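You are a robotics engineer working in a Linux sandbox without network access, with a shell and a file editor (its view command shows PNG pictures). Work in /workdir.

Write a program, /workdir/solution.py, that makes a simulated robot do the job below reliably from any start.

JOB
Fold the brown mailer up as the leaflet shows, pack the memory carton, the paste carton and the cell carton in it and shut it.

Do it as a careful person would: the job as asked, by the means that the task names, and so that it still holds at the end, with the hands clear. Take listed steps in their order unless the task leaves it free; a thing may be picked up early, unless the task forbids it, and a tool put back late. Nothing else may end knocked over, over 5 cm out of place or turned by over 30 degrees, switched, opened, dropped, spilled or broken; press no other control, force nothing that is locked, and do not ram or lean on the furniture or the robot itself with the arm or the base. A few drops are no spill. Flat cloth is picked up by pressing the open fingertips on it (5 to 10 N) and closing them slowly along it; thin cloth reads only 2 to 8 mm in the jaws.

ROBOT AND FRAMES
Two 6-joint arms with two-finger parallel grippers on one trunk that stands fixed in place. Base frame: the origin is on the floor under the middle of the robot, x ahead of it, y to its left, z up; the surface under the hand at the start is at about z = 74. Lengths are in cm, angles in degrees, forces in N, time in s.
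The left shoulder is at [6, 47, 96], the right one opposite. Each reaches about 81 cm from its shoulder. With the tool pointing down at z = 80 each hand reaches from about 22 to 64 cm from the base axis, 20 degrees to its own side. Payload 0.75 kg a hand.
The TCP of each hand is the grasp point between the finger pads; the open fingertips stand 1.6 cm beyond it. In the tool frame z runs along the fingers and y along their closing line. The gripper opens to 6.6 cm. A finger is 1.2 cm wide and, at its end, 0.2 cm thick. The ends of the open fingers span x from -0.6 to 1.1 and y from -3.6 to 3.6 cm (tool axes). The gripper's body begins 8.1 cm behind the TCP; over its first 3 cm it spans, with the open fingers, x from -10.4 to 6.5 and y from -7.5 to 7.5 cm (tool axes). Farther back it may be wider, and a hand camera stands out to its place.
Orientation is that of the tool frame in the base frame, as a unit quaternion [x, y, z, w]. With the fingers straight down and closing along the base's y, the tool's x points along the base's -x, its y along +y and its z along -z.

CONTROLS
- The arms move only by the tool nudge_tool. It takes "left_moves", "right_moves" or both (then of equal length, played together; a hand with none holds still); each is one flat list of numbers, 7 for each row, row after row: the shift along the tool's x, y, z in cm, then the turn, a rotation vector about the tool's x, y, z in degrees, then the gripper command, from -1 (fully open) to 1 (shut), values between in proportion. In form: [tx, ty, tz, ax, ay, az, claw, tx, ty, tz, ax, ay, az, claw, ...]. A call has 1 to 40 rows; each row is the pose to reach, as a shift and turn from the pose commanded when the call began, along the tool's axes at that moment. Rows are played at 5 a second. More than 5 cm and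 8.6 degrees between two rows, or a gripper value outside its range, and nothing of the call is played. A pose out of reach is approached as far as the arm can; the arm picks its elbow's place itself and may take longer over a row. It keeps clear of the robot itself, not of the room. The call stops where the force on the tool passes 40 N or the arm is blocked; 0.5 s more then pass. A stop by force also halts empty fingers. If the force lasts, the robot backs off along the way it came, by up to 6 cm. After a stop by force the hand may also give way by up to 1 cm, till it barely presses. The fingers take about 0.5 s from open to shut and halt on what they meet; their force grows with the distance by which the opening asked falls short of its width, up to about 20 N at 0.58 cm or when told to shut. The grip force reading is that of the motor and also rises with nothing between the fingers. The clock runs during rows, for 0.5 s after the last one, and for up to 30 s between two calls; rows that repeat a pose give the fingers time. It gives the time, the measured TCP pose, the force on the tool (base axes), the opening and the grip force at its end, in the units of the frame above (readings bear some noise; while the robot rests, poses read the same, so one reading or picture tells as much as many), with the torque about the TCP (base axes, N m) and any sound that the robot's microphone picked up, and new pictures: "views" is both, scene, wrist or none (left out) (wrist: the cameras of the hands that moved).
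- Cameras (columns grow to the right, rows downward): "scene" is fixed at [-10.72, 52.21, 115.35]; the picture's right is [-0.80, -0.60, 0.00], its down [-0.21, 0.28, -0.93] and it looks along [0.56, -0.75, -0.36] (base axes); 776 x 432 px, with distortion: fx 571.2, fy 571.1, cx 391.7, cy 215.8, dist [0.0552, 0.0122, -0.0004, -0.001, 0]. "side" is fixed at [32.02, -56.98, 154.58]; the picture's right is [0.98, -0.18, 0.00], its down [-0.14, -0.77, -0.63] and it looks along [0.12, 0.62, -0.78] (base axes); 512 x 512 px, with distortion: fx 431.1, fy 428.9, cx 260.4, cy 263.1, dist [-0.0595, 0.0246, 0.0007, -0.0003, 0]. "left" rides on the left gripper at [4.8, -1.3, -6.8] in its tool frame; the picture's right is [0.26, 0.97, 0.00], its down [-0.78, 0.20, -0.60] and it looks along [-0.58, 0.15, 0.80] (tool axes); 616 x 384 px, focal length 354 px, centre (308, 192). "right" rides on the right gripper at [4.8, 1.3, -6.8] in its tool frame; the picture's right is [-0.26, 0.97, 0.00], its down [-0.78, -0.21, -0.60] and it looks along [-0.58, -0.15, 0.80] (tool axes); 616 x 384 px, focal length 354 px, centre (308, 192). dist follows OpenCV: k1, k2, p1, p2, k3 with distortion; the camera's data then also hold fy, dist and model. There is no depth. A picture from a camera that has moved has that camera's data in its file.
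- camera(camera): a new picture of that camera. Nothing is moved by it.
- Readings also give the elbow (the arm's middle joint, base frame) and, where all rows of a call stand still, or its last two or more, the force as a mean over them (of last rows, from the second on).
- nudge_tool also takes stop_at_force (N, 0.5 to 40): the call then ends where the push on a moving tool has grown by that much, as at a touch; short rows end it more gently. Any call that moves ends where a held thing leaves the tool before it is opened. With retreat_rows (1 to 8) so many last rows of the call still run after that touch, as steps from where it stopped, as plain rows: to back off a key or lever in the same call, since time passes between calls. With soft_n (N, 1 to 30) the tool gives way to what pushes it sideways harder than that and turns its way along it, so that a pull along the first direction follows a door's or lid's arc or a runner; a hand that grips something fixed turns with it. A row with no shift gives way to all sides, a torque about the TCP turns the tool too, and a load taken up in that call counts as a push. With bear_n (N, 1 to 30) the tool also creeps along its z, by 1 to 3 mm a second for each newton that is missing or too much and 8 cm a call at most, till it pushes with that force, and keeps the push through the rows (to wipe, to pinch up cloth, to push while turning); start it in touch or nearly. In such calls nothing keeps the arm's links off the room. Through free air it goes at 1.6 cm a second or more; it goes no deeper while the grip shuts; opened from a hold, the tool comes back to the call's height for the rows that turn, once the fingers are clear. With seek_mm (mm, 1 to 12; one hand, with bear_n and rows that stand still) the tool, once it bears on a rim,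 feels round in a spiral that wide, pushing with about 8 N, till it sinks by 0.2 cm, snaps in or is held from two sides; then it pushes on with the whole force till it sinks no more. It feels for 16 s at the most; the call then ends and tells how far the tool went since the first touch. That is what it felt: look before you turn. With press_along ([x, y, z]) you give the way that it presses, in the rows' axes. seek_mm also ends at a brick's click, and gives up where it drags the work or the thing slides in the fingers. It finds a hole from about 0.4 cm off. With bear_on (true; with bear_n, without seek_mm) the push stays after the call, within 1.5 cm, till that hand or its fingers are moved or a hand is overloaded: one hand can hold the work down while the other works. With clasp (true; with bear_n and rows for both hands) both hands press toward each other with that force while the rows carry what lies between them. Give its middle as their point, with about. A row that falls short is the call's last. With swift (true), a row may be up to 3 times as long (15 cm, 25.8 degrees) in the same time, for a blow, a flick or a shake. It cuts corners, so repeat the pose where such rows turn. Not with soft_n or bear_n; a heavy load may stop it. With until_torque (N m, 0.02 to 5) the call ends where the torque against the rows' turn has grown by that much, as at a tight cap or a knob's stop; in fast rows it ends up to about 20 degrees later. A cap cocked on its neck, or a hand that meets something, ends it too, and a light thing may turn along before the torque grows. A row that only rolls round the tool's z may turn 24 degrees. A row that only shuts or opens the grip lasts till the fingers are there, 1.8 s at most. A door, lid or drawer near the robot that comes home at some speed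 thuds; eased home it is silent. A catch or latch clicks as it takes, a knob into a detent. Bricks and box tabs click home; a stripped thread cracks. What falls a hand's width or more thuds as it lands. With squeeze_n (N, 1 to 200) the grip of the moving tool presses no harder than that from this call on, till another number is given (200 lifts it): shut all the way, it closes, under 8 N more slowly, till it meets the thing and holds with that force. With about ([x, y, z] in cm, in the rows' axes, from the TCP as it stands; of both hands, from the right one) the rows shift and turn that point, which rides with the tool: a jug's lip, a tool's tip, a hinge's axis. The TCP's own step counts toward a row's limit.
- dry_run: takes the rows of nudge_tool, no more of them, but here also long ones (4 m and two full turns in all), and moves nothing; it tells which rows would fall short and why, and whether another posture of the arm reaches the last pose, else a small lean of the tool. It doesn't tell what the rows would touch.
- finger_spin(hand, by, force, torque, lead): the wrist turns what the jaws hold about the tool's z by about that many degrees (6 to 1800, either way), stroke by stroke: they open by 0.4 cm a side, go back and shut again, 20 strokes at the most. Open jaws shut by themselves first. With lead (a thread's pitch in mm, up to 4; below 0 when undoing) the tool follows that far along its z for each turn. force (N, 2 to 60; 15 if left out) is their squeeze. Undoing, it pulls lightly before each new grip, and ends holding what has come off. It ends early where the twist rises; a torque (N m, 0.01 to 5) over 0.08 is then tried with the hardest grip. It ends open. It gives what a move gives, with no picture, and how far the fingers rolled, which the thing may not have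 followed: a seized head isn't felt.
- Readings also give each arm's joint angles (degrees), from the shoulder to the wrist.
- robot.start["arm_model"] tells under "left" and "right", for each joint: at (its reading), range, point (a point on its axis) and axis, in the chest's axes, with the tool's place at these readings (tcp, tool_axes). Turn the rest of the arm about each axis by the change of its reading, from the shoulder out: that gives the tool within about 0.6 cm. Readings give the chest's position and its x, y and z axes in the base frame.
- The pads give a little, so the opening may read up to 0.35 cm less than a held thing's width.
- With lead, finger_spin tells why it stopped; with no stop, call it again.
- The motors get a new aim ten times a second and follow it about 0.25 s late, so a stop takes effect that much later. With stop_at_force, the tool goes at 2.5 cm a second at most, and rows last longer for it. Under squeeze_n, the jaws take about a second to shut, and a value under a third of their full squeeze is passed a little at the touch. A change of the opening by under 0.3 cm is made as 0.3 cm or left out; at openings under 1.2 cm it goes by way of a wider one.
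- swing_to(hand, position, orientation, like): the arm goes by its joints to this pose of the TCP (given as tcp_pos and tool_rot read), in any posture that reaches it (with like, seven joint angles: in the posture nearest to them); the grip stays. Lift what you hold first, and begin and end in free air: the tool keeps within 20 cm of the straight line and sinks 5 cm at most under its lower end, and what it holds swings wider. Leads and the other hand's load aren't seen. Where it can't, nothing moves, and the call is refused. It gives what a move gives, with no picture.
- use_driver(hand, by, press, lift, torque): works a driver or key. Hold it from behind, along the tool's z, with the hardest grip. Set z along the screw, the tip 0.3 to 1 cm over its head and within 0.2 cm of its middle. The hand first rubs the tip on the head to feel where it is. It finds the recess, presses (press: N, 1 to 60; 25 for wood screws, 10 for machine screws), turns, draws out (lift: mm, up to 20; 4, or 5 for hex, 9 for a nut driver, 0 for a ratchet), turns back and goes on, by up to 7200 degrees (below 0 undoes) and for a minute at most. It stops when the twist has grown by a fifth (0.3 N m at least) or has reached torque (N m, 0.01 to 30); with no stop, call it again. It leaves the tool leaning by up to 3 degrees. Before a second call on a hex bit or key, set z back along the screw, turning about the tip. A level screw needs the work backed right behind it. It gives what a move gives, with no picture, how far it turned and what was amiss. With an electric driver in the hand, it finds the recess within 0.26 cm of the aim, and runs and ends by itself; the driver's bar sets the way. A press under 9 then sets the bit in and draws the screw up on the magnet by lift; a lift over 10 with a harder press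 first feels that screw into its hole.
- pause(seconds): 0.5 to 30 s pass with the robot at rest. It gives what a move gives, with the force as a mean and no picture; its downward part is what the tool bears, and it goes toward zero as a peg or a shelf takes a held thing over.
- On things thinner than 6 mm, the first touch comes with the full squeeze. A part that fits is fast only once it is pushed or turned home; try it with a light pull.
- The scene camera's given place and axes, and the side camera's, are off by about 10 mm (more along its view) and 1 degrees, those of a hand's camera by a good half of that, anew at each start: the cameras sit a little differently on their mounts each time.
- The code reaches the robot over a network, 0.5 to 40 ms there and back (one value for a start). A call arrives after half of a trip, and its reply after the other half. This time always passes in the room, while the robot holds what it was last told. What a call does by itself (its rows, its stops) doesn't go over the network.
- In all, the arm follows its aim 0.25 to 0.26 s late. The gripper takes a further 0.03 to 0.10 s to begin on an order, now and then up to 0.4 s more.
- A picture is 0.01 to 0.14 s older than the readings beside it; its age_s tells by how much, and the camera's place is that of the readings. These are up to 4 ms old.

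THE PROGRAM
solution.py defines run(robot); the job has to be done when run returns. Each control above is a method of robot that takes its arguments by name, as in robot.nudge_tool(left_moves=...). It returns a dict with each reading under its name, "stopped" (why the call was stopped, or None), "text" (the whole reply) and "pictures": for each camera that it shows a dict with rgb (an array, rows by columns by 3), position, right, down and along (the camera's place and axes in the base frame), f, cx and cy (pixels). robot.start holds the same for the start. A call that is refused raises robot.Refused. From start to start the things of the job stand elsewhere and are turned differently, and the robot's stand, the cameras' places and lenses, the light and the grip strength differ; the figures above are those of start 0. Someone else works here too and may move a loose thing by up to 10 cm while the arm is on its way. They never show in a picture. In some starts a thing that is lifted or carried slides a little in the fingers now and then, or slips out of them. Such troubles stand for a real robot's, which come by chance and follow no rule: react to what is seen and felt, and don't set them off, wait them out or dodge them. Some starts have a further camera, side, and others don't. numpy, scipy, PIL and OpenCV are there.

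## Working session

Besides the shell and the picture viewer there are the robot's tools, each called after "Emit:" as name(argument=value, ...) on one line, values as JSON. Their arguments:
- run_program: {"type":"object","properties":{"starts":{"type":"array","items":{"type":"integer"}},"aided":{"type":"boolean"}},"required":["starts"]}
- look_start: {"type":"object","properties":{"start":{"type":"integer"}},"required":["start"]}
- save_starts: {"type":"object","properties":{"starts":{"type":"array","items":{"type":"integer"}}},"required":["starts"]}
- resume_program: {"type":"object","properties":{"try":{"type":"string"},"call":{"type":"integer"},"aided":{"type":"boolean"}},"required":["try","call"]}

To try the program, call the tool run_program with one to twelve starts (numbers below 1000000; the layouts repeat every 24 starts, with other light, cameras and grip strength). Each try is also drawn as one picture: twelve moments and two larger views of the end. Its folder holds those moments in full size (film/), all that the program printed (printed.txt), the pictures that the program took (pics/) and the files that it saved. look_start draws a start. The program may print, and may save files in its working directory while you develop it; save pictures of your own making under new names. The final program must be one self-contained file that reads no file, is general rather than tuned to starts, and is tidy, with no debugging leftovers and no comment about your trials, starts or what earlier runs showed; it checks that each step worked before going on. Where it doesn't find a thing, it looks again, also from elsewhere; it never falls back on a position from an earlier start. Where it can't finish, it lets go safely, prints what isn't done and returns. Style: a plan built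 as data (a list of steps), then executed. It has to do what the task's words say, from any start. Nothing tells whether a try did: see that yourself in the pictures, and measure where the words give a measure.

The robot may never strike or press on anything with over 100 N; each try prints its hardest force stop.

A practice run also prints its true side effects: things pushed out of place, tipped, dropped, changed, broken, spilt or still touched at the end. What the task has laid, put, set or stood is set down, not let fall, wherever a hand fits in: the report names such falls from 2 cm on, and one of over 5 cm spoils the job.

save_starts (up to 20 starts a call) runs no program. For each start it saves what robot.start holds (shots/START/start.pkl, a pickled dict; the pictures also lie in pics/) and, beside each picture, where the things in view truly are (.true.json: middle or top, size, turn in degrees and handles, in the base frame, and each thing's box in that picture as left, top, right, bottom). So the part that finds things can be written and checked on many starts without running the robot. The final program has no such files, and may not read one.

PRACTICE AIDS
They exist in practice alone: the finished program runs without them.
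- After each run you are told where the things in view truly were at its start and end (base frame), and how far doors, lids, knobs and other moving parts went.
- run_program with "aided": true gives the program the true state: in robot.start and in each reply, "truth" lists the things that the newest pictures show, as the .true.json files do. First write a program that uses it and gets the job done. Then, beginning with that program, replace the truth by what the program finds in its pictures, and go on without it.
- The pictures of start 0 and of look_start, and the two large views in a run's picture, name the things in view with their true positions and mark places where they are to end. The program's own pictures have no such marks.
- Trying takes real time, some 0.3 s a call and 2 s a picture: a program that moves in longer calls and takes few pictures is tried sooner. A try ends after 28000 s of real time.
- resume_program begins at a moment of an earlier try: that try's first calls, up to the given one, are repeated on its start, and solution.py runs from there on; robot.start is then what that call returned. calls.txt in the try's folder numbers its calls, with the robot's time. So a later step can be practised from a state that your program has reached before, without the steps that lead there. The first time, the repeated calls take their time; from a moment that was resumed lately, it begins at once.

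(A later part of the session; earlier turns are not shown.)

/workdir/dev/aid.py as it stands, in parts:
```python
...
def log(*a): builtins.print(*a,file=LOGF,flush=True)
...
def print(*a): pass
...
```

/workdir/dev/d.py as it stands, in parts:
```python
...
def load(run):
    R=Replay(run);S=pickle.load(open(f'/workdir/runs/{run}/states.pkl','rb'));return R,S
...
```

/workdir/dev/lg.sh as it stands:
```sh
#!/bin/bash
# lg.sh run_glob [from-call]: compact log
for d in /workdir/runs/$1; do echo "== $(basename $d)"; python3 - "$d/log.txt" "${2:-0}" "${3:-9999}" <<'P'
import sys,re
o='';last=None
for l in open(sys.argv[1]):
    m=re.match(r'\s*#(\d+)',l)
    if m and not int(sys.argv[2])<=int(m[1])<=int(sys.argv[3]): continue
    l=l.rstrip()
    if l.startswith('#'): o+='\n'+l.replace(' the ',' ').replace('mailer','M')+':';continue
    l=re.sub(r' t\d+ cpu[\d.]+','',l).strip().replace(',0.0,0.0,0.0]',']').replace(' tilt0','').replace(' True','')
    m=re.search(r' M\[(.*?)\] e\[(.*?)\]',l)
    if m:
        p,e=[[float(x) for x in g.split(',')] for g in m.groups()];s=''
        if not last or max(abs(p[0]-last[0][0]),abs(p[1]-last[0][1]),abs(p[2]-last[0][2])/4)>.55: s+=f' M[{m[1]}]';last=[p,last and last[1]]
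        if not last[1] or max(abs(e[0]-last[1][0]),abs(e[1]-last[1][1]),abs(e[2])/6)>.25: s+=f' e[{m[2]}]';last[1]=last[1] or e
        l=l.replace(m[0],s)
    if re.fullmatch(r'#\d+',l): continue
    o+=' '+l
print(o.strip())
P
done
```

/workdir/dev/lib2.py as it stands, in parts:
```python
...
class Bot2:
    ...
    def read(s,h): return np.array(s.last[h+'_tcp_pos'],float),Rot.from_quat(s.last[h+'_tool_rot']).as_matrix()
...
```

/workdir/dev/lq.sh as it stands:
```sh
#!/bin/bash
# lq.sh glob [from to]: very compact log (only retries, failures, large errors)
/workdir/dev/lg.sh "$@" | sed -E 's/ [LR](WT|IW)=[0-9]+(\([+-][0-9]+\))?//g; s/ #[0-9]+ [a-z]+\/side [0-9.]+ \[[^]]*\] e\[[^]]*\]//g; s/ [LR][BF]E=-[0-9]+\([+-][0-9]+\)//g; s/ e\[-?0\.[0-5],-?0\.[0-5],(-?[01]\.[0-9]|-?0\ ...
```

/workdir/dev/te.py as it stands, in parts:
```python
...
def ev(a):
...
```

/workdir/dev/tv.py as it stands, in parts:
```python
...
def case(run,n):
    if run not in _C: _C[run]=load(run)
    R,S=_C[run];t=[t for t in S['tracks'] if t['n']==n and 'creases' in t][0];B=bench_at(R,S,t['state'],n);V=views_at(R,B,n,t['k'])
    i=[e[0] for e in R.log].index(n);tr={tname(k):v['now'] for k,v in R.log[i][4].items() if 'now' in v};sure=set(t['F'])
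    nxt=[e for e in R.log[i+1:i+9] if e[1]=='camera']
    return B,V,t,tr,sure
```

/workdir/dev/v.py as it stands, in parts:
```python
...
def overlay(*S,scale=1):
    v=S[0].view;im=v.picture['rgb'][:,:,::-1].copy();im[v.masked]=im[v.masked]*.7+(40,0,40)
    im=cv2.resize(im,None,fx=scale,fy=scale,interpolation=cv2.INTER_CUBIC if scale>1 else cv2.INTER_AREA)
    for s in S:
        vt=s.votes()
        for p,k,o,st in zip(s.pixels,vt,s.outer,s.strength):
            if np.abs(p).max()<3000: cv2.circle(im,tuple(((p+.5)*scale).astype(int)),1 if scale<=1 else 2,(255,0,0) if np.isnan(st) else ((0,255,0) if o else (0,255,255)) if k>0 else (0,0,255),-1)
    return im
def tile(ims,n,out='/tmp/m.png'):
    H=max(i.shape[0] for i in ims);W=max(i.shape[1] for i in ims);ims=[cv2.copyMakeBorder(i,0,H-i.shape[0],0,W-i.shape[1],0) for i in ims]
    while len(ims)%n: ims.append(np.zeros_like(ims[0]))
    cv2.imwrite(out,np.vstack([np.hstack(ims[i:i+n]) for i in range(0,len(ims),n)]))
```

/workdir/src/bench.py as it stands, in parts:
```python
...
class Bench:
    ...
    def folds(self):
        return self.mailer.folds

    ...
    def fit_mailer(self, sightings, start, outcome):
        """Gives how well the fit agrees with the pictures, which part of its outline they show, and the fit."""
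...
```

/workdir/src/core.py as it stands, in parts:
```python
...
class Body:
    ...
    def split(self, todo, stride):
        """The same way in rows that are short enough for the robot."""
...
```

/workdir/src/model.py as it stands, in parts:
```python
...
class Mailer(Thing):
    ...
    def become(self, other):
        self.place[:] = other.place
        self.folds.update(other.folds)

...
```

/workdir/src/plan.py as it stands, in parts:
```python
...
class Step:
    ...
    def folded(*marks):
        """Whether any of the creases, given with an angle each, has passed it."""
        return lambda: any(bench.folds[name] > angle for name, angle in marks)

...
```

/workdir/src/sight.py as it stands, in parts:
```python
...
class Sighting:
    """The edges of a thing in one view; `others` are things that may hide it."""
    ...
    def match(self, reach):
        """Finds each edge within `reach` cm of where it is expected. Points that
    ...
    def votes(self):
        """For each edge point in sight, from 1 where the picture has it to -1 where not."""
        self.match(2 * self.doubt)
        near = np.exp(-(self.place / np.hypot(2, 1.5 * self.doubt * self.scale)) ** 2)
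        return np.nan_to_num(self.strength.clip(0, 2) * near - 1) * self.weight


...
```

```bash
cd /workdir; export OMP_NUM_THREADS=1; dev/lq.sh '069_start134' 0 140 | cut -c1-250; python3 dev/d.py 069_start134 74 80 lr; dev/lq.sh '069_start132' 420 | cut -c1-250 | head -40; grep -h "out of reach" runs/0[3-6]*/printed.txt | cut -c1-200 | sort | uniq | head -5
```

```text
== 069_start134
#0 find things: #22 memory 0.92 [55.8,7.2,23.9] #22 paste 0.97 [32.5,12.5,231.3] #22 cell 0.92 [44.6,11.8,43.5]
#22 move cartons out of way: #25 memory 0.96 [55.7,7.2,23.2] #32 memory 0.91 [52.8,9.2,23.9]
#34 move cartons out of way: #37 memory 0.97 [52.8,9.2,24.0] #48 memory 0.96 [55.8,10.2,3.5]
#50 move cartons out of way: #53 paste 0.96 [32.8,12.9,230.9] #66 paste 0.97 [67.8,-30.3,231.6]
#68 move cartons out of way: #71 cell 0.96 [44.8,12.1,43.7] #79 stopped in row 2 (right hand): the force on the tool passed its limit at 40 N (the readings are from after the #87 FAILED stopped in row 2 (right hand): the force on the tool passed its 
#93 move cartons out of way: #96 cell 0.97 [44.6,11.6,42.7] #108 cell 0.95 [60.8,-38.8,24.8]
#110 bring M to its place: #122 M[41.3,-10.7,-4.0]
#74 M36.5,-20.7,-17 |l0 w6.4 [-17.4,60.7,23.3] [-19.9,55.0,24.6] F[5,2,-1] |r5 w3.5 [0.0,33.8,0.4] [-3.1,35.5,0.4] F[-2,-12,7] 
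#75 M36.5,-20.7,-17 |l0 w6.4 [-17.4,60.7,23.3] [-19.9,55.0,24.6] F[5,1,-2] |r4 w3.5 [0.0,33.3,2.3] [-3.0,35.0,2.2] F[4,19,-9] 
#76 M36.5,-20.7,-17 |l0 w6.4 [-17.4,60.8,23.3] [-20.0,55.1,24.6] F[4,1,-1] |r40 w3.5 [19.1,1.7,4.1] [18.5,-1.1,2.2] F[11,6,-7] 
#77 M36.5,-20.7,-17 |l0 w6.4 [-17.4,60.8,23.3] [-20.0,55.1,24.6] F[3,0,-1] |r16 w3.5 [24.4,-13.5,3.2] [21.3,-11.8,3.2] F[8,2,-8] 
#78 M36.5,-20.7,-17 |l0 w6.4 [-17.4,60.8,23.3] [-20.0,55.1,24.6] F[2,1,0] |r2 w3.5 [25.5,-13.4,2.9] [22.5,-11.7,2.9] F[-16,-3,31] 
#79 M36.5,-20.7,-17 |l0 w6.4 [-17.5,60.8,23.3] [-20.0,55.1,24.6] F[1,0,0] |r4 w3.5 [25.6,-13.5,2.9] [22.6,-11.7,2.9] F[2,1,0] stopped in row 2 (right hand): the force on the tool passed 
#80 M36.5,-20.7,-17 |l0 w6.4 [-17.5,60.8,23.3] [-20.0,55.1,24.6] F[2,0,0] |r0 w3.5 [25.6,-13.5,2.9] [22.6,-11.7,2.9] F[0,1,2] 
== 069_start132
#421 M[39.5,-10.4,-2.0] e[-1.8,0.5,2.4] #424 INJECTED SLIP #425 FAILED the paste carton isn't between the fingers
#431 pack cartons: #435 paste 0.02 [39.4,5.9,192.3] e[1.5,21.1,-3.2,8.3] tilt45 #437 paste 0.33 [24.4,-9.1,0.0] e[-13.5,6.1,-3.2,-4.0] tilt45 tilt45 #460 paste 0.01 [19.5,24.0,90.0] e[-18.2,40.5,-3.2,-88.0] tilt45 tilt45 #460 FAILED the paste carton 
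#465 bring M to its place: #477 M[40.8,-10.5,-2.0]
#477 pack cartons: #481 paste 0.02 [39.4,5.9,192.3] e[-1.6,22.8,-0.3,15.3] #483 paste 0.33 [24.4,-9.1,0.0] e[-16.6,7.8,-0.3,3.0] #506 paste 0.01 [19.5,24.0,90.0] e[-21.4,43.3,-0.3,-67.0] #506 FAILED the paste carton isn't in sight #511 M[42.9,-13.2,-
#511 bring M to its place: #514 FW=91 #523 M[40.7,-10.2,-1.0]
#523 pack cartons: #527 paste 0.02 [39.4,5.9,192.3] e[-1.7,22.6,-0.3,13.3] #529 paste 0.33 [24.4,-9.1,0.0] e[-16.7,7.6,-0.3,1.0] #552 paste 0.01 [19.5,24.0,90.0] e[-21.5,42.9,-0.3,-68.0] #552 FAILED the paste carton isn't in sight #557 M[42.9,-12.7,-
#557 bring M to its place: #569 M[40.7,-10.3,-1.0]
#569 pack cartons: #573 paste 0.02 [39.4,5.9,192.3] e[-1.6,22.7,-0.3,13.3] #575 paste 0.33 [24.4,-9.1,0.0] e[-16.6,7.7,-0.3,1.0] #598 paste 0.01 [19.5,24.0,90.0] e[-21.4,43.0,-0.3,-68.0] #598 FAILED the paste carton isn't in sight #603 M[43.0,-12.8,-
#603 bring M to its place: #615 M[40.5,-10.4,0.0]
#615 pack cartons: #619 paste 0.02 [39.4,5.9,192.3] e[-1.5,22.8,-0.3,12.3] #621 paste 0.33 [24.4,-9.1,0.0] e[-16.5,7.8,-0.3,0.0] #644 paste 0.02 [19.5,24.0,112.5] e[-21.4,41.5,-0.3,-59.5] #644 FAILED the paste carton isn't in sight #649 M[41.4,-11.0,
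#649 bring M to its place: #661 M[40.9,-10.3,-2.0]
#661 pack cartons: #665 paste 0.02 [39.4,5.9,192.3] e[-1.5,22.7,-0.3,14.3] #667 paste 0.33 [24.4,-9.1,0.0] e[-16.5,7.7,-0.3,2.0] #690 paste 0.01 [19.5,24.0,90.0] e[-20.8,43.5,-0.3,-68.0] #690 FAILED the paste carton isn't in sight #695 M[42.5,-13.3,-
#695 bring M to its place: #707 M[40.9,-10.4,-1.0]
#707 pack cartons: #711 paste 0.02 [39.4,5.9,192.3] e[-1.5,22.8,-0.3,14.3] #713 paste 0.33 [24.4,-9.1,0.0] e[-16.5,7.8,-0.3,2.0] #736 paste 0.01 [19.5,24.0,90.0] e[-20.6,44.0,-0.3,-64.0] #736 FAILED the paste carton isn't in sight #741 M[42.8,-14.0,-
#741 bring M to its place: #753 M[40.5,-10.3,0.0]
#753 pack cartons: #757 paste 0.02 [39.4,5.9,192.3] e[-1.3,22.8,-0.3,12.3] #759 paste 0.33 [24.4,-9.1,0.0] e[-16.3,7.8,-0.3,0.0] #782 paste 0.01 [19.5,24.0,90.0] e[-21.1,42.0,-0.3,-78.0] #782 FAILED the paste carton isn't in sight #787 M[41.7,-11.5,-
#787 bring M to its place: #799 M[40.8,-10.3,-1.0]
#799 pack cartons: #803 paste 0.02 [39.4,5.9,192.3] e[-1.4,22.8,-0.3,13.3] #805 paste 0.33 [24.4,-9.1,0.0] e[-16.4,7.8,-0.3,1.0] #828 paste 0.01 [19.5,24.0,90.0] e[-21.1,43.4,-0.3,-64.0] #828 FAILED the paste carton isn't in sight #833 M[43.3,-13.3,-
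#833 bring M to its place: #845 M[40.6,-10.3,0.0]
#845 pack cartons: #849 paste 0.02 [39.4,5.9,192.3] e[-1.4,22.7,-0.3,13.3] #851 paste 0.33 [24.4,-9.1,0.0] e[-16.4,7.7,-0.3,1.0] #874 paste 0.01 [19.5,24.0,90.0] e[-21.2,42.5,-0.3,-75.0] #874 FAILED the paste carton isn't in sight #879 M[42.0,-12.0,-
#879 bring M to its place: #891 M[40.9,-10.3,-1.0]
#891 pack cartons: #895 paste 0.02 [39.4,5.9,192.3] e[-1.5,22.8,-0.3,13.3] #897 paste 0.33 [24.4,-9.1,0.0] e[-16.5,7.8,-0.3,1.0] #920 paste 0.01 [19.5,24.0,90.0] e[-21.1,42.8,-0.3,-74.0] #920 FAILED the paste carton isn't in sight #925 M[42.2,-12.4,-
#925 bring M to its place: #937 M[40.6,-10.3,0.0]
#937 pack cartons: #941 paste 0.02 [39.4,5.9,192.3] e[-1.4,22.8,-0.3,13.3] #943 paste 0.33 [24.4,-9.1,0.0] e[-16.4,7.8,-0.3,1.0] #966 paste 0.01 [19.5,24.0,90.0] e[-21.4,41.3,-0.3,-82.0] #966 FAILED the paste carton isn't in sight #971 M[41.5,-10.8,-
#971 bring M to its place: #983 M[40.9,-10.2,-2.0]
#983 pack cartons: #987 paste 0.02 [39.4,5.9,192.3] e[-1.5,22.6,-0.3,13.3] #989 paste 0.33 [24.4,-9.1,0.0] e[-16.5,7.6,-0.3,1.0] #1012 paste 0.01 [19.5,24.0,90.0] e[-20.5,43.3,-0.3,-71.0] #1012 FAILED the paste carton isn't in sight #1017 M[42.0,-13.
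#1017 bring M to its place: #1029 M[40.9,-10.5,-1.0]
#1029 pack cartons: #1033 paste 0.02 [39.4,5.9,192.3] e[-1.5,23.0,-0.3,13.3] #1035 paste 0.33 [24.4,-9.1,0.0] e[-16.5,8.0,-0.3,1.0] #1058 paste 0.01 [19.5,24.0,90.0] e[-21.3,43.0,-0.3,-70.0] #1058 FAILED the paste carton isn't in sight #1063 M[42.9,-
#1063 bring M to its place: #1075 M[40.8,-10.4,-1.0]
#1075 pack cartons: #1079 paste 0.02 [39.4,5.9,192.3] e[-1.5,22.9,-0.3,12.3] #1081 paste 0.33 [24.4,-9.1,0.0] e[-16.5,7.9,-0.3,0.0] #1104 paste 0.01 [19.5,24.0,90.0] e[-21.2,42.3,-0.3,-78.0] #1104 FAILED the paste carton isn't in sight #1109 M[41.9,-
#1109 bring M to its place: #1121 M[41.0,-10.3,-1.0]
#1121 pack cartons: #1125 paste 0.02 [39.4,5.9,192.3] e[-1.6,22.8,-0.3,13.3] #1127 paste 0.33 [24.4,-9.1,0.0] e[-16.6,7.8,-0.3,1.0] #1150 paste 0.01 [19.5,24.0,90.0] e[-20.8,43.4,-0.3,-71.0] #1150 FAILED the paste carton isn't in sight #1155 M[42.2,-
#1155 bring M to its place: #1167 M[40.7,-10.4,0.0]
#1167 pack cartons: #1171 paste 0.02 [39.4,5.9,192.3] e[-1.4,22.9,-0.3,12.3] #1173 paste 0.33 [24.4,-9.1,0.0] e[-16.4,7.9,-0.3,0.0] #1196 paste 0.01 [19.5,24.0,90.0] e[-21.2,41.8,-0.3,-83.0] #1196 FAILED the paste carton isn't in sight #1201 M[41.4,-
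#1206 NOT DONE pack cartons:
FAILED out of reach
```

```bash
cd /workdir; export OMP_NUM_THREADS=1; cat dev/map.py | head -30; ls runs/069_start134/ runs/069_start134/film | head -30; python3 - <<'E'
import cv2,glob,pickle
L=pickle.load(open('/workdir/runs/069_start134/rec.pkl','rb'))
im=cv2.imdecode(L[0][3]['pictures']['side']['rgb'],1)[:,:,::-1]
cv2.imwrite('/tmp/m.png',cv2.resize(im,None,fx=1.6,fy=1.6))
for n in (77,78): print(L[n][3]['right_tcp_pos'],L[n][3]['right_tool_rot'],L[n][3]['right_wrist_force'],L[n][3]['right_wrist_torque'],L[n][3]['right_elbow'])
print({k:v['centre'] for k,v in L[79][4].items() if 'now' not in v})
E
```

```text
# map drawing for a bench
exec(open('/workdir/dev/d.py').read())
def draw_map(B,area=None,k=4,extra=()):
    im=np.zeros((*CELLS.shape[:2],3),np.uint8);im[B.tables]=(90,90,90);im[B.table]=(150,150,150)
    if area is not None: im[area]=im[area]*.6+(0,0,90)
    im[footprint(B.mailer)]=(60,120,190)
    for n,c in [*B.cartons.items(),*extra]: im[footprint(c)]={'memory':(0,200,0),'paste':(255,80,0),'cell':(0,230,230)}.get(n,(255,255,255))
    for s in SIDES:
        for r in(58,68): e=within_reach(s,r)&~within_reach(s,r-.5);im[e]=(255,0,255) if s=='left' else (255,255,0)
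    return cv2.resize(im[::-1,::-1],None,fx=k,fy=k,interpolation=cv2.INTER_NEAREST)
def survey_of(run):
    "bench after take_stock, with the survey's views"
    R,S=load(run);n=min(k for k in S['states'] if k>0);B=bench_at(R,S,S['states'][n],n);R.i=0;B2=Bench(R);V=[]
    for h in SIDES: B2.body[h].__dict__.update({k:getattr(B.body[h],k) for k in('offset','shift')})
    for j,e in enumerate(R.log):
        if j==0 or e[0]>n: continue
        r=R.get(j)
        if e[1]!='camera': B2.body.note(r)
        for c,p in r['pictures'].items(): V.append(View(c,p,B2.body,B.mounts[c]))
    for v in V: v.masked=v.robot_mask()
    return B,V
runs/069_start134/:
calls.txt
film
film.png
log.txt
pics
printed.txt
rec.pkl
solution.py
states.pkl

runs/069_start134/film:
00_0s.png
01_108s.png
02_272s.png
03_387s.png
04_527s.png
05_628s.png
06_792s.png
07_965s.png
08_1040s.png
09_1081s.png
10_1129s.png
11_1199s.png
[53.86, -39.65, 78.26] [0.824, 0.414, 0.362, -0.136] [8.7, -0.5, -8.0] [-0.29, 0.03, -0.06] [27.79, -48.82, 117.29]
[54.93, -39.83, 77.96] [0.823, 0.401, 0.38, -0.131] [-16.1, 1.6, 30.8] [-3.55, 3.11, -0.83] [28.41, -48.89, 116.71]Traceback (most recent call last):
  File "<stdin>", line 6, in <module>
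KeyError: 'centre'
```

View /tmp/m.png

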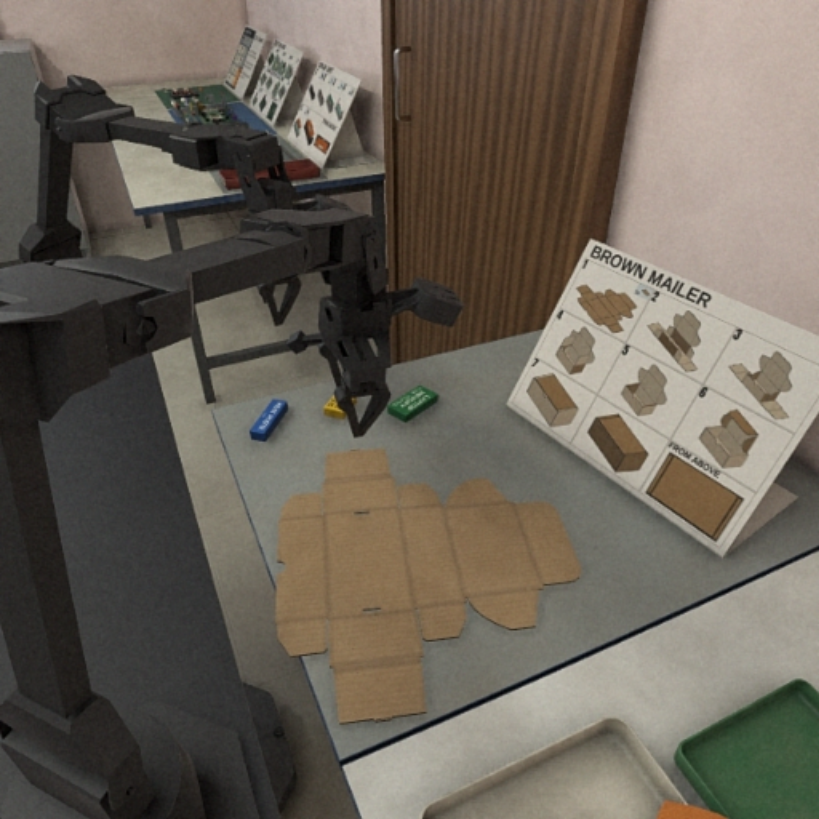

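```bash
cd /workdir; cat src/layout.py
```

```text
# ---------------------------------------------------------------- room on the table
# Maps are arrays over CELLS, the table's plane in steps of GRAIN.

GRAIN = 0.5
CELLS = np.stack(np.meshgrid(np.arange(8, 92, GRAIN), np.arange(-72, 44, GRAIN), TABLE, indexing="ij"), -1)[:, :, 0]

# Half the size of the strips about the mailer's floor in which the hands come down low.
HANDS_ROOM = np.array([(10, 28, 0), (13.5, 9, 0)])

# The fingers as three boxes in the tool's axes: half their width, their thickness, where they begin, their length.
FINGER_TIERS = ((1, 0.9, 0, 1.6), (1.7, 1.9, -2.5, 2.5), (3, 2.8, -8, 5.5))


def grown(area, margin):
    return cv2.distanceTransform((~area).astype(np.uint8), cv2.DIST_L2, 5) * GRAIN <= margin


def covered(*outlines):
    """The cells within any of these convex outlines."""
    area = np.zeros(CELLS.shape[:2], np.uint8)
    for outline in outlines:
        corners = np.rint((outline - CELLS[0, 0])[:, 1::-1] / GRAIN).astype(np.int32)
        cv2.fillConvexPoly(area, cv2.convexHull(corners), 1)
    return area > 0


def footprint(thing):
    return covered(*(thing.faces[name].corners @ axes.T + shift for name, (axes, shift) in thing.frames().items()))


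def from_above(view, taken, tops):
    """A picture laid on the table's plane: its colours, and how well it shows each cell."""
    (eye, axes), pixels = view.pose(), view.project(CELLS)
    layers = np.array([read_off(cv2.GaussianBlur(layer, (0, 0), 1.2), pixels) for layer in view.colours()])
    hidden = covered(*(eye + (top - eye) * (TABLE - eye[2]) / (top[:, 2:] - eye[2]) for top in tops))
    seen = np.isfinite(read_off(view.layer("light"), pixels)) & ((CELLS - eye) @ axes[:, 2] > 3)
    seen &= ~grown(taken | hidden, 1.8)
    return layers * vec(1, 2, 2)[:, None, None], seen * (eye[2] - TABLE) / np.linalg.norm(CELLS - eye, axis=2) ** 3


def straight_edge(plans, axis, start, way, band):
    """Where, from `start` on along x or y, a line first runs right across the band."""
    steps = count = 0
    for layers, weight in plans:
        slope = np.gradient(layers, axis=axis + 1).clip(-0.1, 0.1)
        used = (weight > 0) & band & np.isfinite(slope[0])
        steps += np.linalg.norm(np.where(used, slope, 0).sum(2 - axis), axis=0)
        count += used.sum(1 - axis)
    beyond = (CELLS[..., axis].mean(1 - axis) - start) * way
    return start + way * (min(beyond[(beyond > 0) & (steps > 0.03 * (count + 20))], default=1) + GRAIN)


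def even_cells(plans, seeds):
    """Where most pictures show the colour that they have at the seeds, and no edge."""
    even, total = np.zeros((2, *seeds.shape))
    for layers, weight in plans:
        if np.count_nonzero(weight[seeds]) > 60:
            layers = layers - np.median(layers[:, seeds & (weight > 0)], 1)[:, None, None]
            edge = np.linalg.norm(np.hypot(*np.gradient(layers, axis=(1, 2))), axis=0) > 0.035
            alike = (np.abs(layers[0]) < 0.5) & (np.hypot(*layers[1:]) < 0.16) & ~grown(edge, 0.5)
            even, total = even + weight * alike, total + weight
    return ~grown(even <= 0.7 * total, 0.5)


def joined(area, seeds):
    """The pieces of an area that hold some of the seeds."""
    pieces = cv2.connectedComponents(area.astype(np.uint8), connectivity=4)[1]
    return area & (np.bincount(pieces[seeds], minlength=pieces.max() + 1) > 12)[pieces]


def bare_tables(views, mailer, cartons):
    """The free top of the table that the things lie on, and that of the table next to it."""
    tops = [carton.gather("corners") for carton in cartons]
    taken, x, y = footprint(mailer) | covered(*tops), CELLS[..., 0], CELLS[..., 1]
    plans, among = [from_above(view, taken, tops) for view in views], np.vstack([*tops, mailer.origin])
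    low, high = among.min(0) + 1, among.max(0) - 1
    front = straight_edge(plans, 0, low[0], -1, (y > low[1] - 15) & (y < high[1]))
    right, left = (straight_edge(plans, 1, start, way, (x > front + 3) & (x < front + 33))
                   for start, way in ((low[1], -1), (high[1], 1)))
    within = (x > front) & (y > right) & (y < left)
    seeds = within & grown(taken, 6)
    table = within & (grown(joined(within & even_cells(plans, seeds), seeds), 1.2) | grown(taken, 3))
    seeds = (np.abs(y - right + 4) < 1.2) & (x > front + 8) & (x < front + 45)
    beside = joined(even_cells(plans, seeds), seeds) & (x > front + 2) & (y < right)
    return table, ~grown(~grown(table | grown(beside, 1.2), 2.5), 2.5)


def within_reach(side, radius):
    return np.linalg.norm((CELLS - shoulder(side))[..., :2], axis=2) < radius


def look_up(area, points):
    index = np.rint((points[..., :2] - CELLS[0, 0, :2]) / GRAIN).astype(int).clip(0, np.array(area.shape) - 1)
    return area[index[..., 0], index[..., 1]]


def laid_out(points, places):
    """Points of a thing's own frame, for each of many places (x, y, turn) of the thing."""
    c, s = cos(places[..., 2:3]), sin(places[..., 2:3])
    return np.stack([places[..., :1] + c * points[:, 0] - s * points[:, 1],
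                     places[..., 1:2] + s * points[:, 0] + c * points[:, 1]], -1)


def outline(thing):
    return thing.at(0, 0, 0).gather("corners")


def hindrance(bench, *things):
    """How deep each cell lies in something that the blank must not run into.
    Over the table's near edge and over its left one it may hang."""
    cells = CELLS[bench.table]
    beside = (CELLS[..., 0] < cells[:, 0].min() + 4) | (CELLS[..., 1] > cells[:, 1].max() - 4)
    free = (bench.tables | beside | grown(footprint(bench.blanks[0]), 1.5)) & (CELLS[..., 0] > 13)
    for thing in things:
        free &= ~footprint(thing)
    return cv2.distanceTransform(grown(~free, 1.2).astype(np.uint8), cv2.DIST_L2, 5) * GRAIN


def flat_place(bench):
    """Where to start folding: as near to the best place as there is room for the blank and the hands."""
    depth, sides = hindrance(bench), HANDS_ROOM[0] * CUBE
    places = WORK + np.array(list(product(np.arange(-5.5, 0.1, 0.5), range(-4, 1), [0])))
    cost = 0.05 * np.linalg.norm(places - WORK, axis=1) + 0.3 * look_up(depth, laid_out(sides, places)).max(1)
    cost += look_up(depth, laid_out(outline(bench.mailer), places)).max(1)
    cost += (CELLS[bench.table][:, 0].min() + 9.5 - places[:, 0]).clip(0)
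    return places[np.argmin(cost)]


def steering_poses(side, start, end, both, lean):
    """Fingertips that rest on the blank and go with it from one place to another."""
    spot = vec(1.5, 0, 0) + rot_z(-(start[2] + end[2]) / 2)[:, 1] * 11 * SIDES[side] if both else vec(4, 0, 0)
    tips = laid_out(spot[None], np.linspace(start, end, 6))[:, 0]
    return [Hand(vec(*tip, TABLE + 0.35), aim(-75 * SIDES[side], lean, 180)) for tip in tips]


def next_stage(bench, start, goal, depth):
    """A short move of the blank toward its goal that runs into nothing and that
    the hands can make. Turning it takes both hands; shifting it, one."""
    way = vec(*goal[:2] - start[:2], wrap(goal[2] - start[2]))
    shifts = [way[:2] * 15 / max(15, np.linalg.norm(way[:2])), *product(np.arange(-12, 13, 2), repeat=2)]
    moves = np.array([(*shift, way[2].clip(-limit, limit)) for shift in shifts for limit in (0, 15, 30, 50)])
    passed = start + moves * np.linspace(0.2, 1, 5)[:, None, None]
    cost = np.hypot(*(way - moves)[:, :2].T) + 0.4 * np.abs(way - moves)[:, 2]
    corners = outline(bench.mailer)
    cost += 8 * (look_up(depth, laid_out(corners, passed)).max(2)
                 - look_up(depth, laid_out(corners, goal)).max() - 0.5).clip(0).mean(0)
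    for move in moves[np.argsort(cost, kind="stable")]:
        for sides in (SIDES, ["right"], ["left"])[:1 if move[2] else 3]:
            poses = {side: partial(steering_poses, side, start, start + move, len(sides) > 1) for side in sides}
            try:
                return start + move, {side: poses[side](*bench.body.choose(side, poses[side], (33, 45)))
                                      for side in sides}
            except Unreachable:
                continue
    raise Failed("the blank is out of reach")


def work_area(bench):
    """The cells that the blank passes over on its way and that the hands need for folding it."""
    route, depth = [bench.mailer.place[:3]], hindrance(bench)
    while len(route) < 9 and not near(route[-1], bench.flat_place):
        route.append(next_stage(bench, route[-1], bench.flat_place, depth)[0])
    places = [place for a, b in zip(route, route[1:] + [bench.flat_place])
              for place in np.linspace(a, b - (0, 0, b[2] - a[2] - wrap(b[2] - a[2])), 8)]
    blank = grown(np.any([footprint(bench.mailer.at(*place)) for place in places], 0), 1.5)
    return blank | covered(*(np.vstack([place + CUBE * size for place in (bench.flat_place, WORK)])
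                             for size in HANDS_ROOM))


def free_places(carton, area, turns):
    """Places at which the carton lies wholly within the area."""
    places = np.array([(*cell[:2], turn) for cell in CELLS[::3, ::3][area[::3, ::3]] for turn in turns]).reshape(-1, 3)
    return places[look_up(area, laid_out(carton.at(0, 0, 0).gather("rim")[::4], places)).all(1)]


def clearance(hands, points, load=0.0):
    """How far the hand, with a flat load of this length in its jaws, stays from the points."""
    least = np.inf
    for hand in hands:
        fingers = [vec(x, hand.width / 2 + y, 1) * ((-1, -1, z), (1, 1, z + length)) for x, y, z, length in FINGER_TIERS]
        boxes = np.array(fingers + [box[[0, -1]] for box in GRIPPER_BOXES])
        local, off = (points - hand.tcp) @ hand.axes, points - hand.tip
        gaps = np.linalg.norm(local - local.clip(boxes.min(1)[:, None], boxes.max(1)[:, None]), axis=2).min(0)
        if load:
            gaps = np.minimum(gaps, np.maximum(np.hypot(*off[:, :2].T) - load / 2 - 0.5, np.abs(off[:, 2] - 0.55) - 0.9))
        least = min(least, gaps.min(initial=np.inf))
    return least
```

```bash
cd /workdir; export OMP_NUM_THREADS=1; python3 dev/d.py 069_start128 405 431 ; python3 dev/d.py 069_start126 481 492; python3 dev/d.py 069_start132 478 484;  python3 dev/d.py 069_start132 507 511; grep -h "carton.*moved\|mailer has been" runs/06[79]*/log.txt | wc -l
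```

```text
#405 M42.2,-9.4,-9 FW=89 LIW=94 LFE=89 LOW=90 LWT=86 BW=89 LBE=89 RFE=89 ROW=90 RBE=89 RWT=81 RIW=98 |r6 w6.6 [-4.4,-20.1,19.3] [0.5,-23.7,16.8] F[2,0,5] 
#406 M42.2,-9.4,-9 |l8 w6.6 [-12.1,50.3,23.5] [-15.6,44.8,24.9] F[9,1,1] 
#407 M42.2,-9.4,-9 |r12 w4.8 [-6.4,-2.7,18.2] [-2.8,0.5,18.4] F[-7,-10,-2] 
#408 M42.2,-9.4,-9 |r19 w4.8 [-10.9,15.8,7.8] [-13.5,19.8,7.8] F[-4,-19,2] 
#410 M42.2,-9.4,-9 |r3 w4.8 [-9.7,16.8,3.4] [-12.4,20.7,3.5] F[-4,-19,2] 
#411 M42.2,-9.4,-9 |r5 w4.8 [-9.7,16.8,1.0] [-12.3,20.8,1.0] F[1,2,2] 
#412 M42.2,-9.4,-9 |r5 w2.5 [-10.3,17.7,0.6] [-11.7,19.8,0.6] F[3,14,2] 
#413 M42.2,-9.4,-9 |r7 w2.5 [-10.6,17.3,9.0] [-11.9,19.4,9.0] F[1,3,-6] 
#414 M42.2,-9.4,-9 |r12 w2.5 [-2.2,-6.6,10.3] [-2.6,-4.2,9.8] F[7,12,-4] 
#418 M42.2,-9.4,-9 |r6 w2.5 [0.7,-5.3,11.0] [0.6,-2.9,10.5] F[-6,-11,0] 
#419 M42.2,-9.4,-9 |r9 w2.5 [1.3,-5.1,3.1] [1.2,-2.6,2.6] F[-7,-9,3] 
#420 M42.3,-9.4,-8 |r1 w2.5 [1.2,-5.2,2.9] [1.2,-2.8,2.4] F[-6,-8,4] 
#421 M42.3,-9.4,-8 |r4 w2.5 [1.0,-5.1,2.1] [1.0,-2.6,1.6] F[-1,-2,10] 
#422 M42.4,-9.1,-9 |r2 w2.6 [1.3,-5.5,2.3] [1.3,-2.9,1.8] F[0,-1,-2] 
#423 M42.4,-9.1,-9 |r4 w3.2 [1.3,-5.7,2.4] [1.3,-2.5,1.8] F[2,4,-2] 
#424 M42.4,-9.1,-9 |r9 w6.6 [-1.5,-5.9,11.6] [-1.6,0.6,10.3] F[1,1,-7] 
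#428 M42.4,-9.1,-9 |r4 w6.6 [-1.6,-5.9,25.6] [-1.7,0.6,24.3] F[0,1,-5] 
#429 M42.4,-9.1,-9 |r24 w6.6 [-4.4,-20.6,26.2] [0.4,-24.3,23.7] F[10,2,1] 
#430 M42.4,-9.1,-9 |r2 w6.6 [-4.5,-20.5,19.4] [0.4,-24.1,16.8] F[1,0,4] 
#431 M42.4,-9.1,-9 |l11 w6.6 [-6.6,21.3,17.3] [-10.1,16.3,19.7] F[-5,3,1] 
#481 M43.4,-12.1,-20 ROW=90 RBE=89 BW=90 RWT=84 RFE=89 FW=89 RIW=96 LOW=90 LBE=89 LIW=98 LWT=81 LFE=90 |r6 w6.6 [-2.9,-18.7,19.3] [2.5,-21.4,16.8] F[1,1,4] 
#482 M43.4,-12.1,-20 |l8 w6.6 [-23.5,49.2,23.0] [-25.9,43.2,24.4] F[9,3,0] 
#483 M43.4,-12.1,-20 |r22 w4.8 [-5.2,-2.3,18.2] [-6.7,2.3,18.2] F[-3,-10,-1] 
#484 M43.4,-12.1,-20 |r11 w4.8 [-6.9,14.5,7.3] [-10.0,18.2,7.3] F[-4,-22,0] 
#486 M43.4,-12.1,-20 |r3 w4.8 [-8.0,14.0,2.9] [-11.1,17.7,2.8] F[0,2,3] 
#487 M43.4,-12.1,-20 |r5 w4.8 [-8.0,13.7,0.1] [-11.1,17.4,0.0] F[-2,-17,4] 
#488 M43.4,-12.1,-20 |r5 w2.5 [-8.6,14.8,0.1] [-10.2,16.7,0.1] F[0,-1,3] 
#489 M43.4,-12.1,-20 |r7 w2.5 [-8.8,14.8,8.8] [-10.4,16.7,8.8] F[0,1,-6] 
#490 M43.4,-12.1,-20 |r7 w2.5 [-5.3,-1.1,11.1] [-6.5,1.0,10.8] F[3,13,-4] 
#491 M43.4,-12.1,-20 |r5 w2.5 [-2.9,-5.3,10.3] [-3.7,-3.0,9.8] F[0,1,3] 
#478 M40.8,-10.5,-2 LIW=96 LWT=84 LFE=90 LOW=90 FW=91 LBE=90 RFE=90 BW=90 ROW=90 RWT=80 RIW=99 RBE=90 |l8 w6.6 [-4.8,52.2,23.6] [-8.9,47.2,24.9] F[9,-1,1] 
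#479 M40.8,-10.5,-2 |r22 w4.8 [-3.0,-2.4,18.7] [-3.0,2.4,18.7] F[-6,-10,-2] 
#480 M40.8,-10.5,-2 |r11 w4.8 [0.2,13.9,8.0] [-1.0,18.6,8.0] F[-11,-22,0] 
#484 M42.9,-13.2,-23 |l40 w6.6 [-15.4,28.3,24.1] [-13.2,22.0,24.1] F[-11,4,-3] |r40 w6.6 [2.7,-14.0,24.3] [7.0,-19.0,24.4] F[8,9,1] 
#507 M42.9,-13.2,-23 LIW=96 LWT=84 LFE=90 LOW=90 FW=91 LBE=90 RFE=90 BW=90 ROW=90 RWT=80 RIW=99 RBE=90 |l4 w6.6 [-14.1,22.5,16.3] [-16.2,16.7,18.7] F[7,-2,-2] 
#508 M42.9,-13.2,-23 |r4 w6.6 [-1.6,-18.0,19.9] [3.9,-20.4,17.4] F[3,2,-1] 
13
```

```bash
cd /workdir; export OMP_NUM_THREADS=1; python3 dev/d.py 069_start128 389 405 ; python3 dev/d.py 069_start126 465 481; for r in 067_start96 067_start99 067_start101 067_start103 067_start106 067_start107 067_start109 067_start111 067_start116 069_start121 069_start122 069_start129 069_start134 069_start136 069_start138 069_start139; do python3 - $r <<'E'
import pickle,sys,re,numpy as np
r=sys.argv[1];L=pickle.load(open(f'/workdir/runs/{r}/rec.pkl','rb'));A=[(int(m[1]),m[2]) for l in open(f'/workdir/runs/{r}/log.txt') if (m:=re.match(r'#(\d+) (.*)',l))]
o=''
for (a,w),(b,_) in zip(A,A[1:]):
    if w.startswith('pack'):
        for n in range(a+1,b+1):
            p,q=[np.r_[L[i][4]['brown mailer']['centre'][:2],L[i][4]['brown mailer']['yaw']/5] for i in(n-1,n)]
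            if np.abs(p-q).max()>.35: o+=f' #{n}(+{n-a}/{b-a}) {(q-p).round(1)}'
print(r,o)
E
done
```

```text
#390 M42.2,-9.4,-9 FW=89 LIW=94 LFE=89 LOW=90 LWT=86 BW=89 LBE=89 RFE=89 ROW=90 RBE=90 RWT=81 RIW=98 |r28 w6.6 [-3.8,-29.0,24.7] [1.1,-33.1,23.3] F[9,1,2] 
#391 M42.2,-9.4,-9 |l27 w4.8 [-5.8,21.1,7.8] [-8.3,25.1,7.8] F[0,-1,4] 
#393 M42.2,-9.4,-9 |l3 w4.8 [-7.1,20.1,3.4] [-9.5,24.2,3.3] F[1,-1,4] 
#394 M42.2,-9.4,-9 |l5 w4.8 [-7.2,20.3,0.8] [-9.7,24.3,0.7] F[-2,2,4] 
#395 M42.2,-9.4,-9 |l5 w2.5 [-7.7,21.2,0.8] [-9.0,23.3,0.7] F[-1,1,5] 
#396 M42.2,-9.4,-9 |l4 w2.5 [-7.9,21.4,3.7] [-9.2,23.5,3.7] F[0,1,-7] 
#397 M42.2,-9.4,-9 |l2 w2.5 [-10.7,17.1,4.1] [-12.1,19.2,4.0] F[-7,8,2] 
#398 M42.2,-9.4,-9 |l2 w2.5 [-10.5,17.0,1.7] [-11.8,19.1,1.7] F[1,0,4] 
#399 M42.2,-9.4,-9 |l4 w2.5 [-10.8,17.1,0.7] [-12.2,19.2,0.7] F[1,-2,8] 
#400 M42.2,-9.4,-9 |l2 w2.7 [-10.4,16.9,0.9] [-11.8,19.2,0.9] F[2,-2,-4] 
#401 M42.2,-9.4,-9 |l4 w4.9 [-9.8,15.9,1.0] [-12.4,20.0,0.9] F[-1,1,-4] 
#402 M42.2,-9.4,-9 |l8 w4.9 [-10.9,15.7,9.0] [-13.5,19.8,8.9] F[2,-2,-6] 
#404 M42.2,-9.4,-9 |l20 w6.6 [-6.6,21.8,17.1] [-10.1,16.7,19.5] F[11,-6,-1] 
#405 M42.2,-9.4,-9 |r6 w6.6 [-4.4,-20.1,19.3] [0.5,-23.8,16.8] F[2,0,5] 
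#465 M43.4,-12.1,-20 ROW=90 RBE=89 BW=90 RWT=84 RFE=89 FW=89 RIW=96 LOW=90 LBE=89 LIW=98 LWT=81 LFE=90 |r6 w6.6 [-2.7,-18.6,19.2] [2.7,-21.4,16.7] F[-2,-1,2] 
#466 M43.4,-12.1,-20 |r3 w6.6 [-0.8,-27.2,24.8] [4.8,-30.3,23.4] F[1,1,-6] 
#467 M43.4,-12.1,-20 |l29 w4.8 [-7.6,13.3,7.2] [-10.7,16.9,7.2] F[-12,9,0] 
#469 M43.4,-12.1,-20 |l3 w4.8 [-7.4,13.3,2.7] [-10.5,17.0,2.7] F[2,-1,4] 
#470 M43.4,-12.1,-20 |l5 w4.8 [-7.4,13.4,0.1] [-10.6,17.0,0.1] F[-3,1,3] 
#471 M43.4,-12.1,-20 |l5 w2.5 [-8.2,14.2,0.1] [-9.8,16.1,0.1] F[-4,3,5] 
#472 M43.4,-12.1,-20 |l4 w2.5 [-8.4,14.2,2.9] [-10.0,16.1,3.0] F[1,-2,-7] 
#473 M43.4,-12.1,-20 |l1 w2.5 [-9.0,14.6,3.0] [-10.6,16.5,3.0] F[14,-11,-6] 
#474 M43.4,-12.1,-20 |l2 w2.5 [-8.8,14.7,1.0] [-10.4,16.6,1.0] F[0,-1,4] 
#475 M43.4,-12.1,-20 |l4 w2.5 [-8.9,14.7,0.1] [-10.6,16.6,0.1] F[-6,5,8] 
#476 M43.4,-12.1,-20 |l2 w2.7 [-8.4,14.7,0.3] [-10.2,16.7,0.3] F[1,-1,-3] 
#477 M43.4,-12.1,-20 |l4 w4.8 [-7.8,13.7,0.3] [-10.9,17.4,0.3] F[1,-1,-3] 
#478 M43.4,-12.1,-20 |l8 w4.8 [-8.4,13.6,8.2] [-11.5,17.3,8.3] F[3,-2,-6] 
#480 M43.4,-12.1,-20 |l26 w6.6 [-12.6,22.2,16.4] [-15.0,16.6,18.8] F[12,-5,-1] 
#481 M43.4,-12.1,-20 |r6 w6.6 [-2.9,-18.7,19.3] [2.6,-21.4,16.8] F[1,1,4] 
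067_start96 
067_start99 
067_start101 
067_start103  #426(+17/28) [0.4 0.  0.2] #455(+18/27) [ 0.  -0.5  0.2]
067_start106 
067_start107 
067_start109  #441(+17/28) [0.4 0.  0.2]
067_start111  #514(+19/28) [-0.1  0.3 -0.4]
067_start116 
069_start121 
069_start122 
069_start129  #449(+17/28) [0.4 0.4 0. ]
069_start134 
069_start136 
069_start138 
069_start139 
```

```bash
cd /workdir; export OMP_NUM_THREADS=1; cat dev/tv.py; cat > /tmp/a.py <<'E'
exec(open('/workdir/dev/te.py').read().split("def ev(")[0])
B,V,t,tr,sure=case('069_start129',538);m=B.mailer;ims=[]
S=[Sighting(v,m,B.cartons.values()) for v in V];before=m.folded({})
for oc in t['outcomes']:
    a,sh,f=B.fit_mailer(S,before,oc);print(oc,round(a,1),round(sh,2),round(f.folds['tuck']),round(f.folds['lid']),[round(s.votes().sum()) for s in S])
m.become(before.folded({'tuck':56,'lid':1}));print([round(s.votes().sum()) for s in S])
tile([overlay(s) for s in S],2)
E
python3 /tmp/a.py
```

```text
# track viewer / evaluator
exec(open('/workdir/dev/d.py').read().split("if __name__")[0])
_C={}
def case(run,n):
    if run not in _C: _C[run]=load(run)
    R,S=_C[run];t=[t for t in S['tracks'] if t['n']==n and 'creases' in t][0];B=bench_at(R,S,t['state'],n);V=views_at(R,B,n,t['k'])
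    i=[e[0] for e in R.log].index(n);tr={tname(k):v['now'] for k,v in R.log[i][4].items() if 'now' in v};sure=set(t['F'])
    nxt=[e for e in R.log[i+1:i+9] if e[1]=='camera']
    return B,V,t,tr,sure
{'tuck': 55, 'lid': 0} 164.7 0.89 56 2 [11, 91, 58, 4]
{'tuck': 55, 'lid': 15} 159.5 0.9 55 3 [11, 87, 57, 4]
{'tuck': 30, 'lid': 0} 168.1 0.92 34 2 [11, 96, 56, 4]
{'tuck': 30, 'lid': 15} 165.3 0.92 33 3 [11, 96, 54, 4]
{'tuck': 5, 'lid': 0} 152.5 0.91 5 1 [11, 80, 57, 4]
{'tuck': 5, 'lid': 15} 114.8 0.86 13 11 [11, 58, 42, 4]
[11, 91, 48, 5]
```

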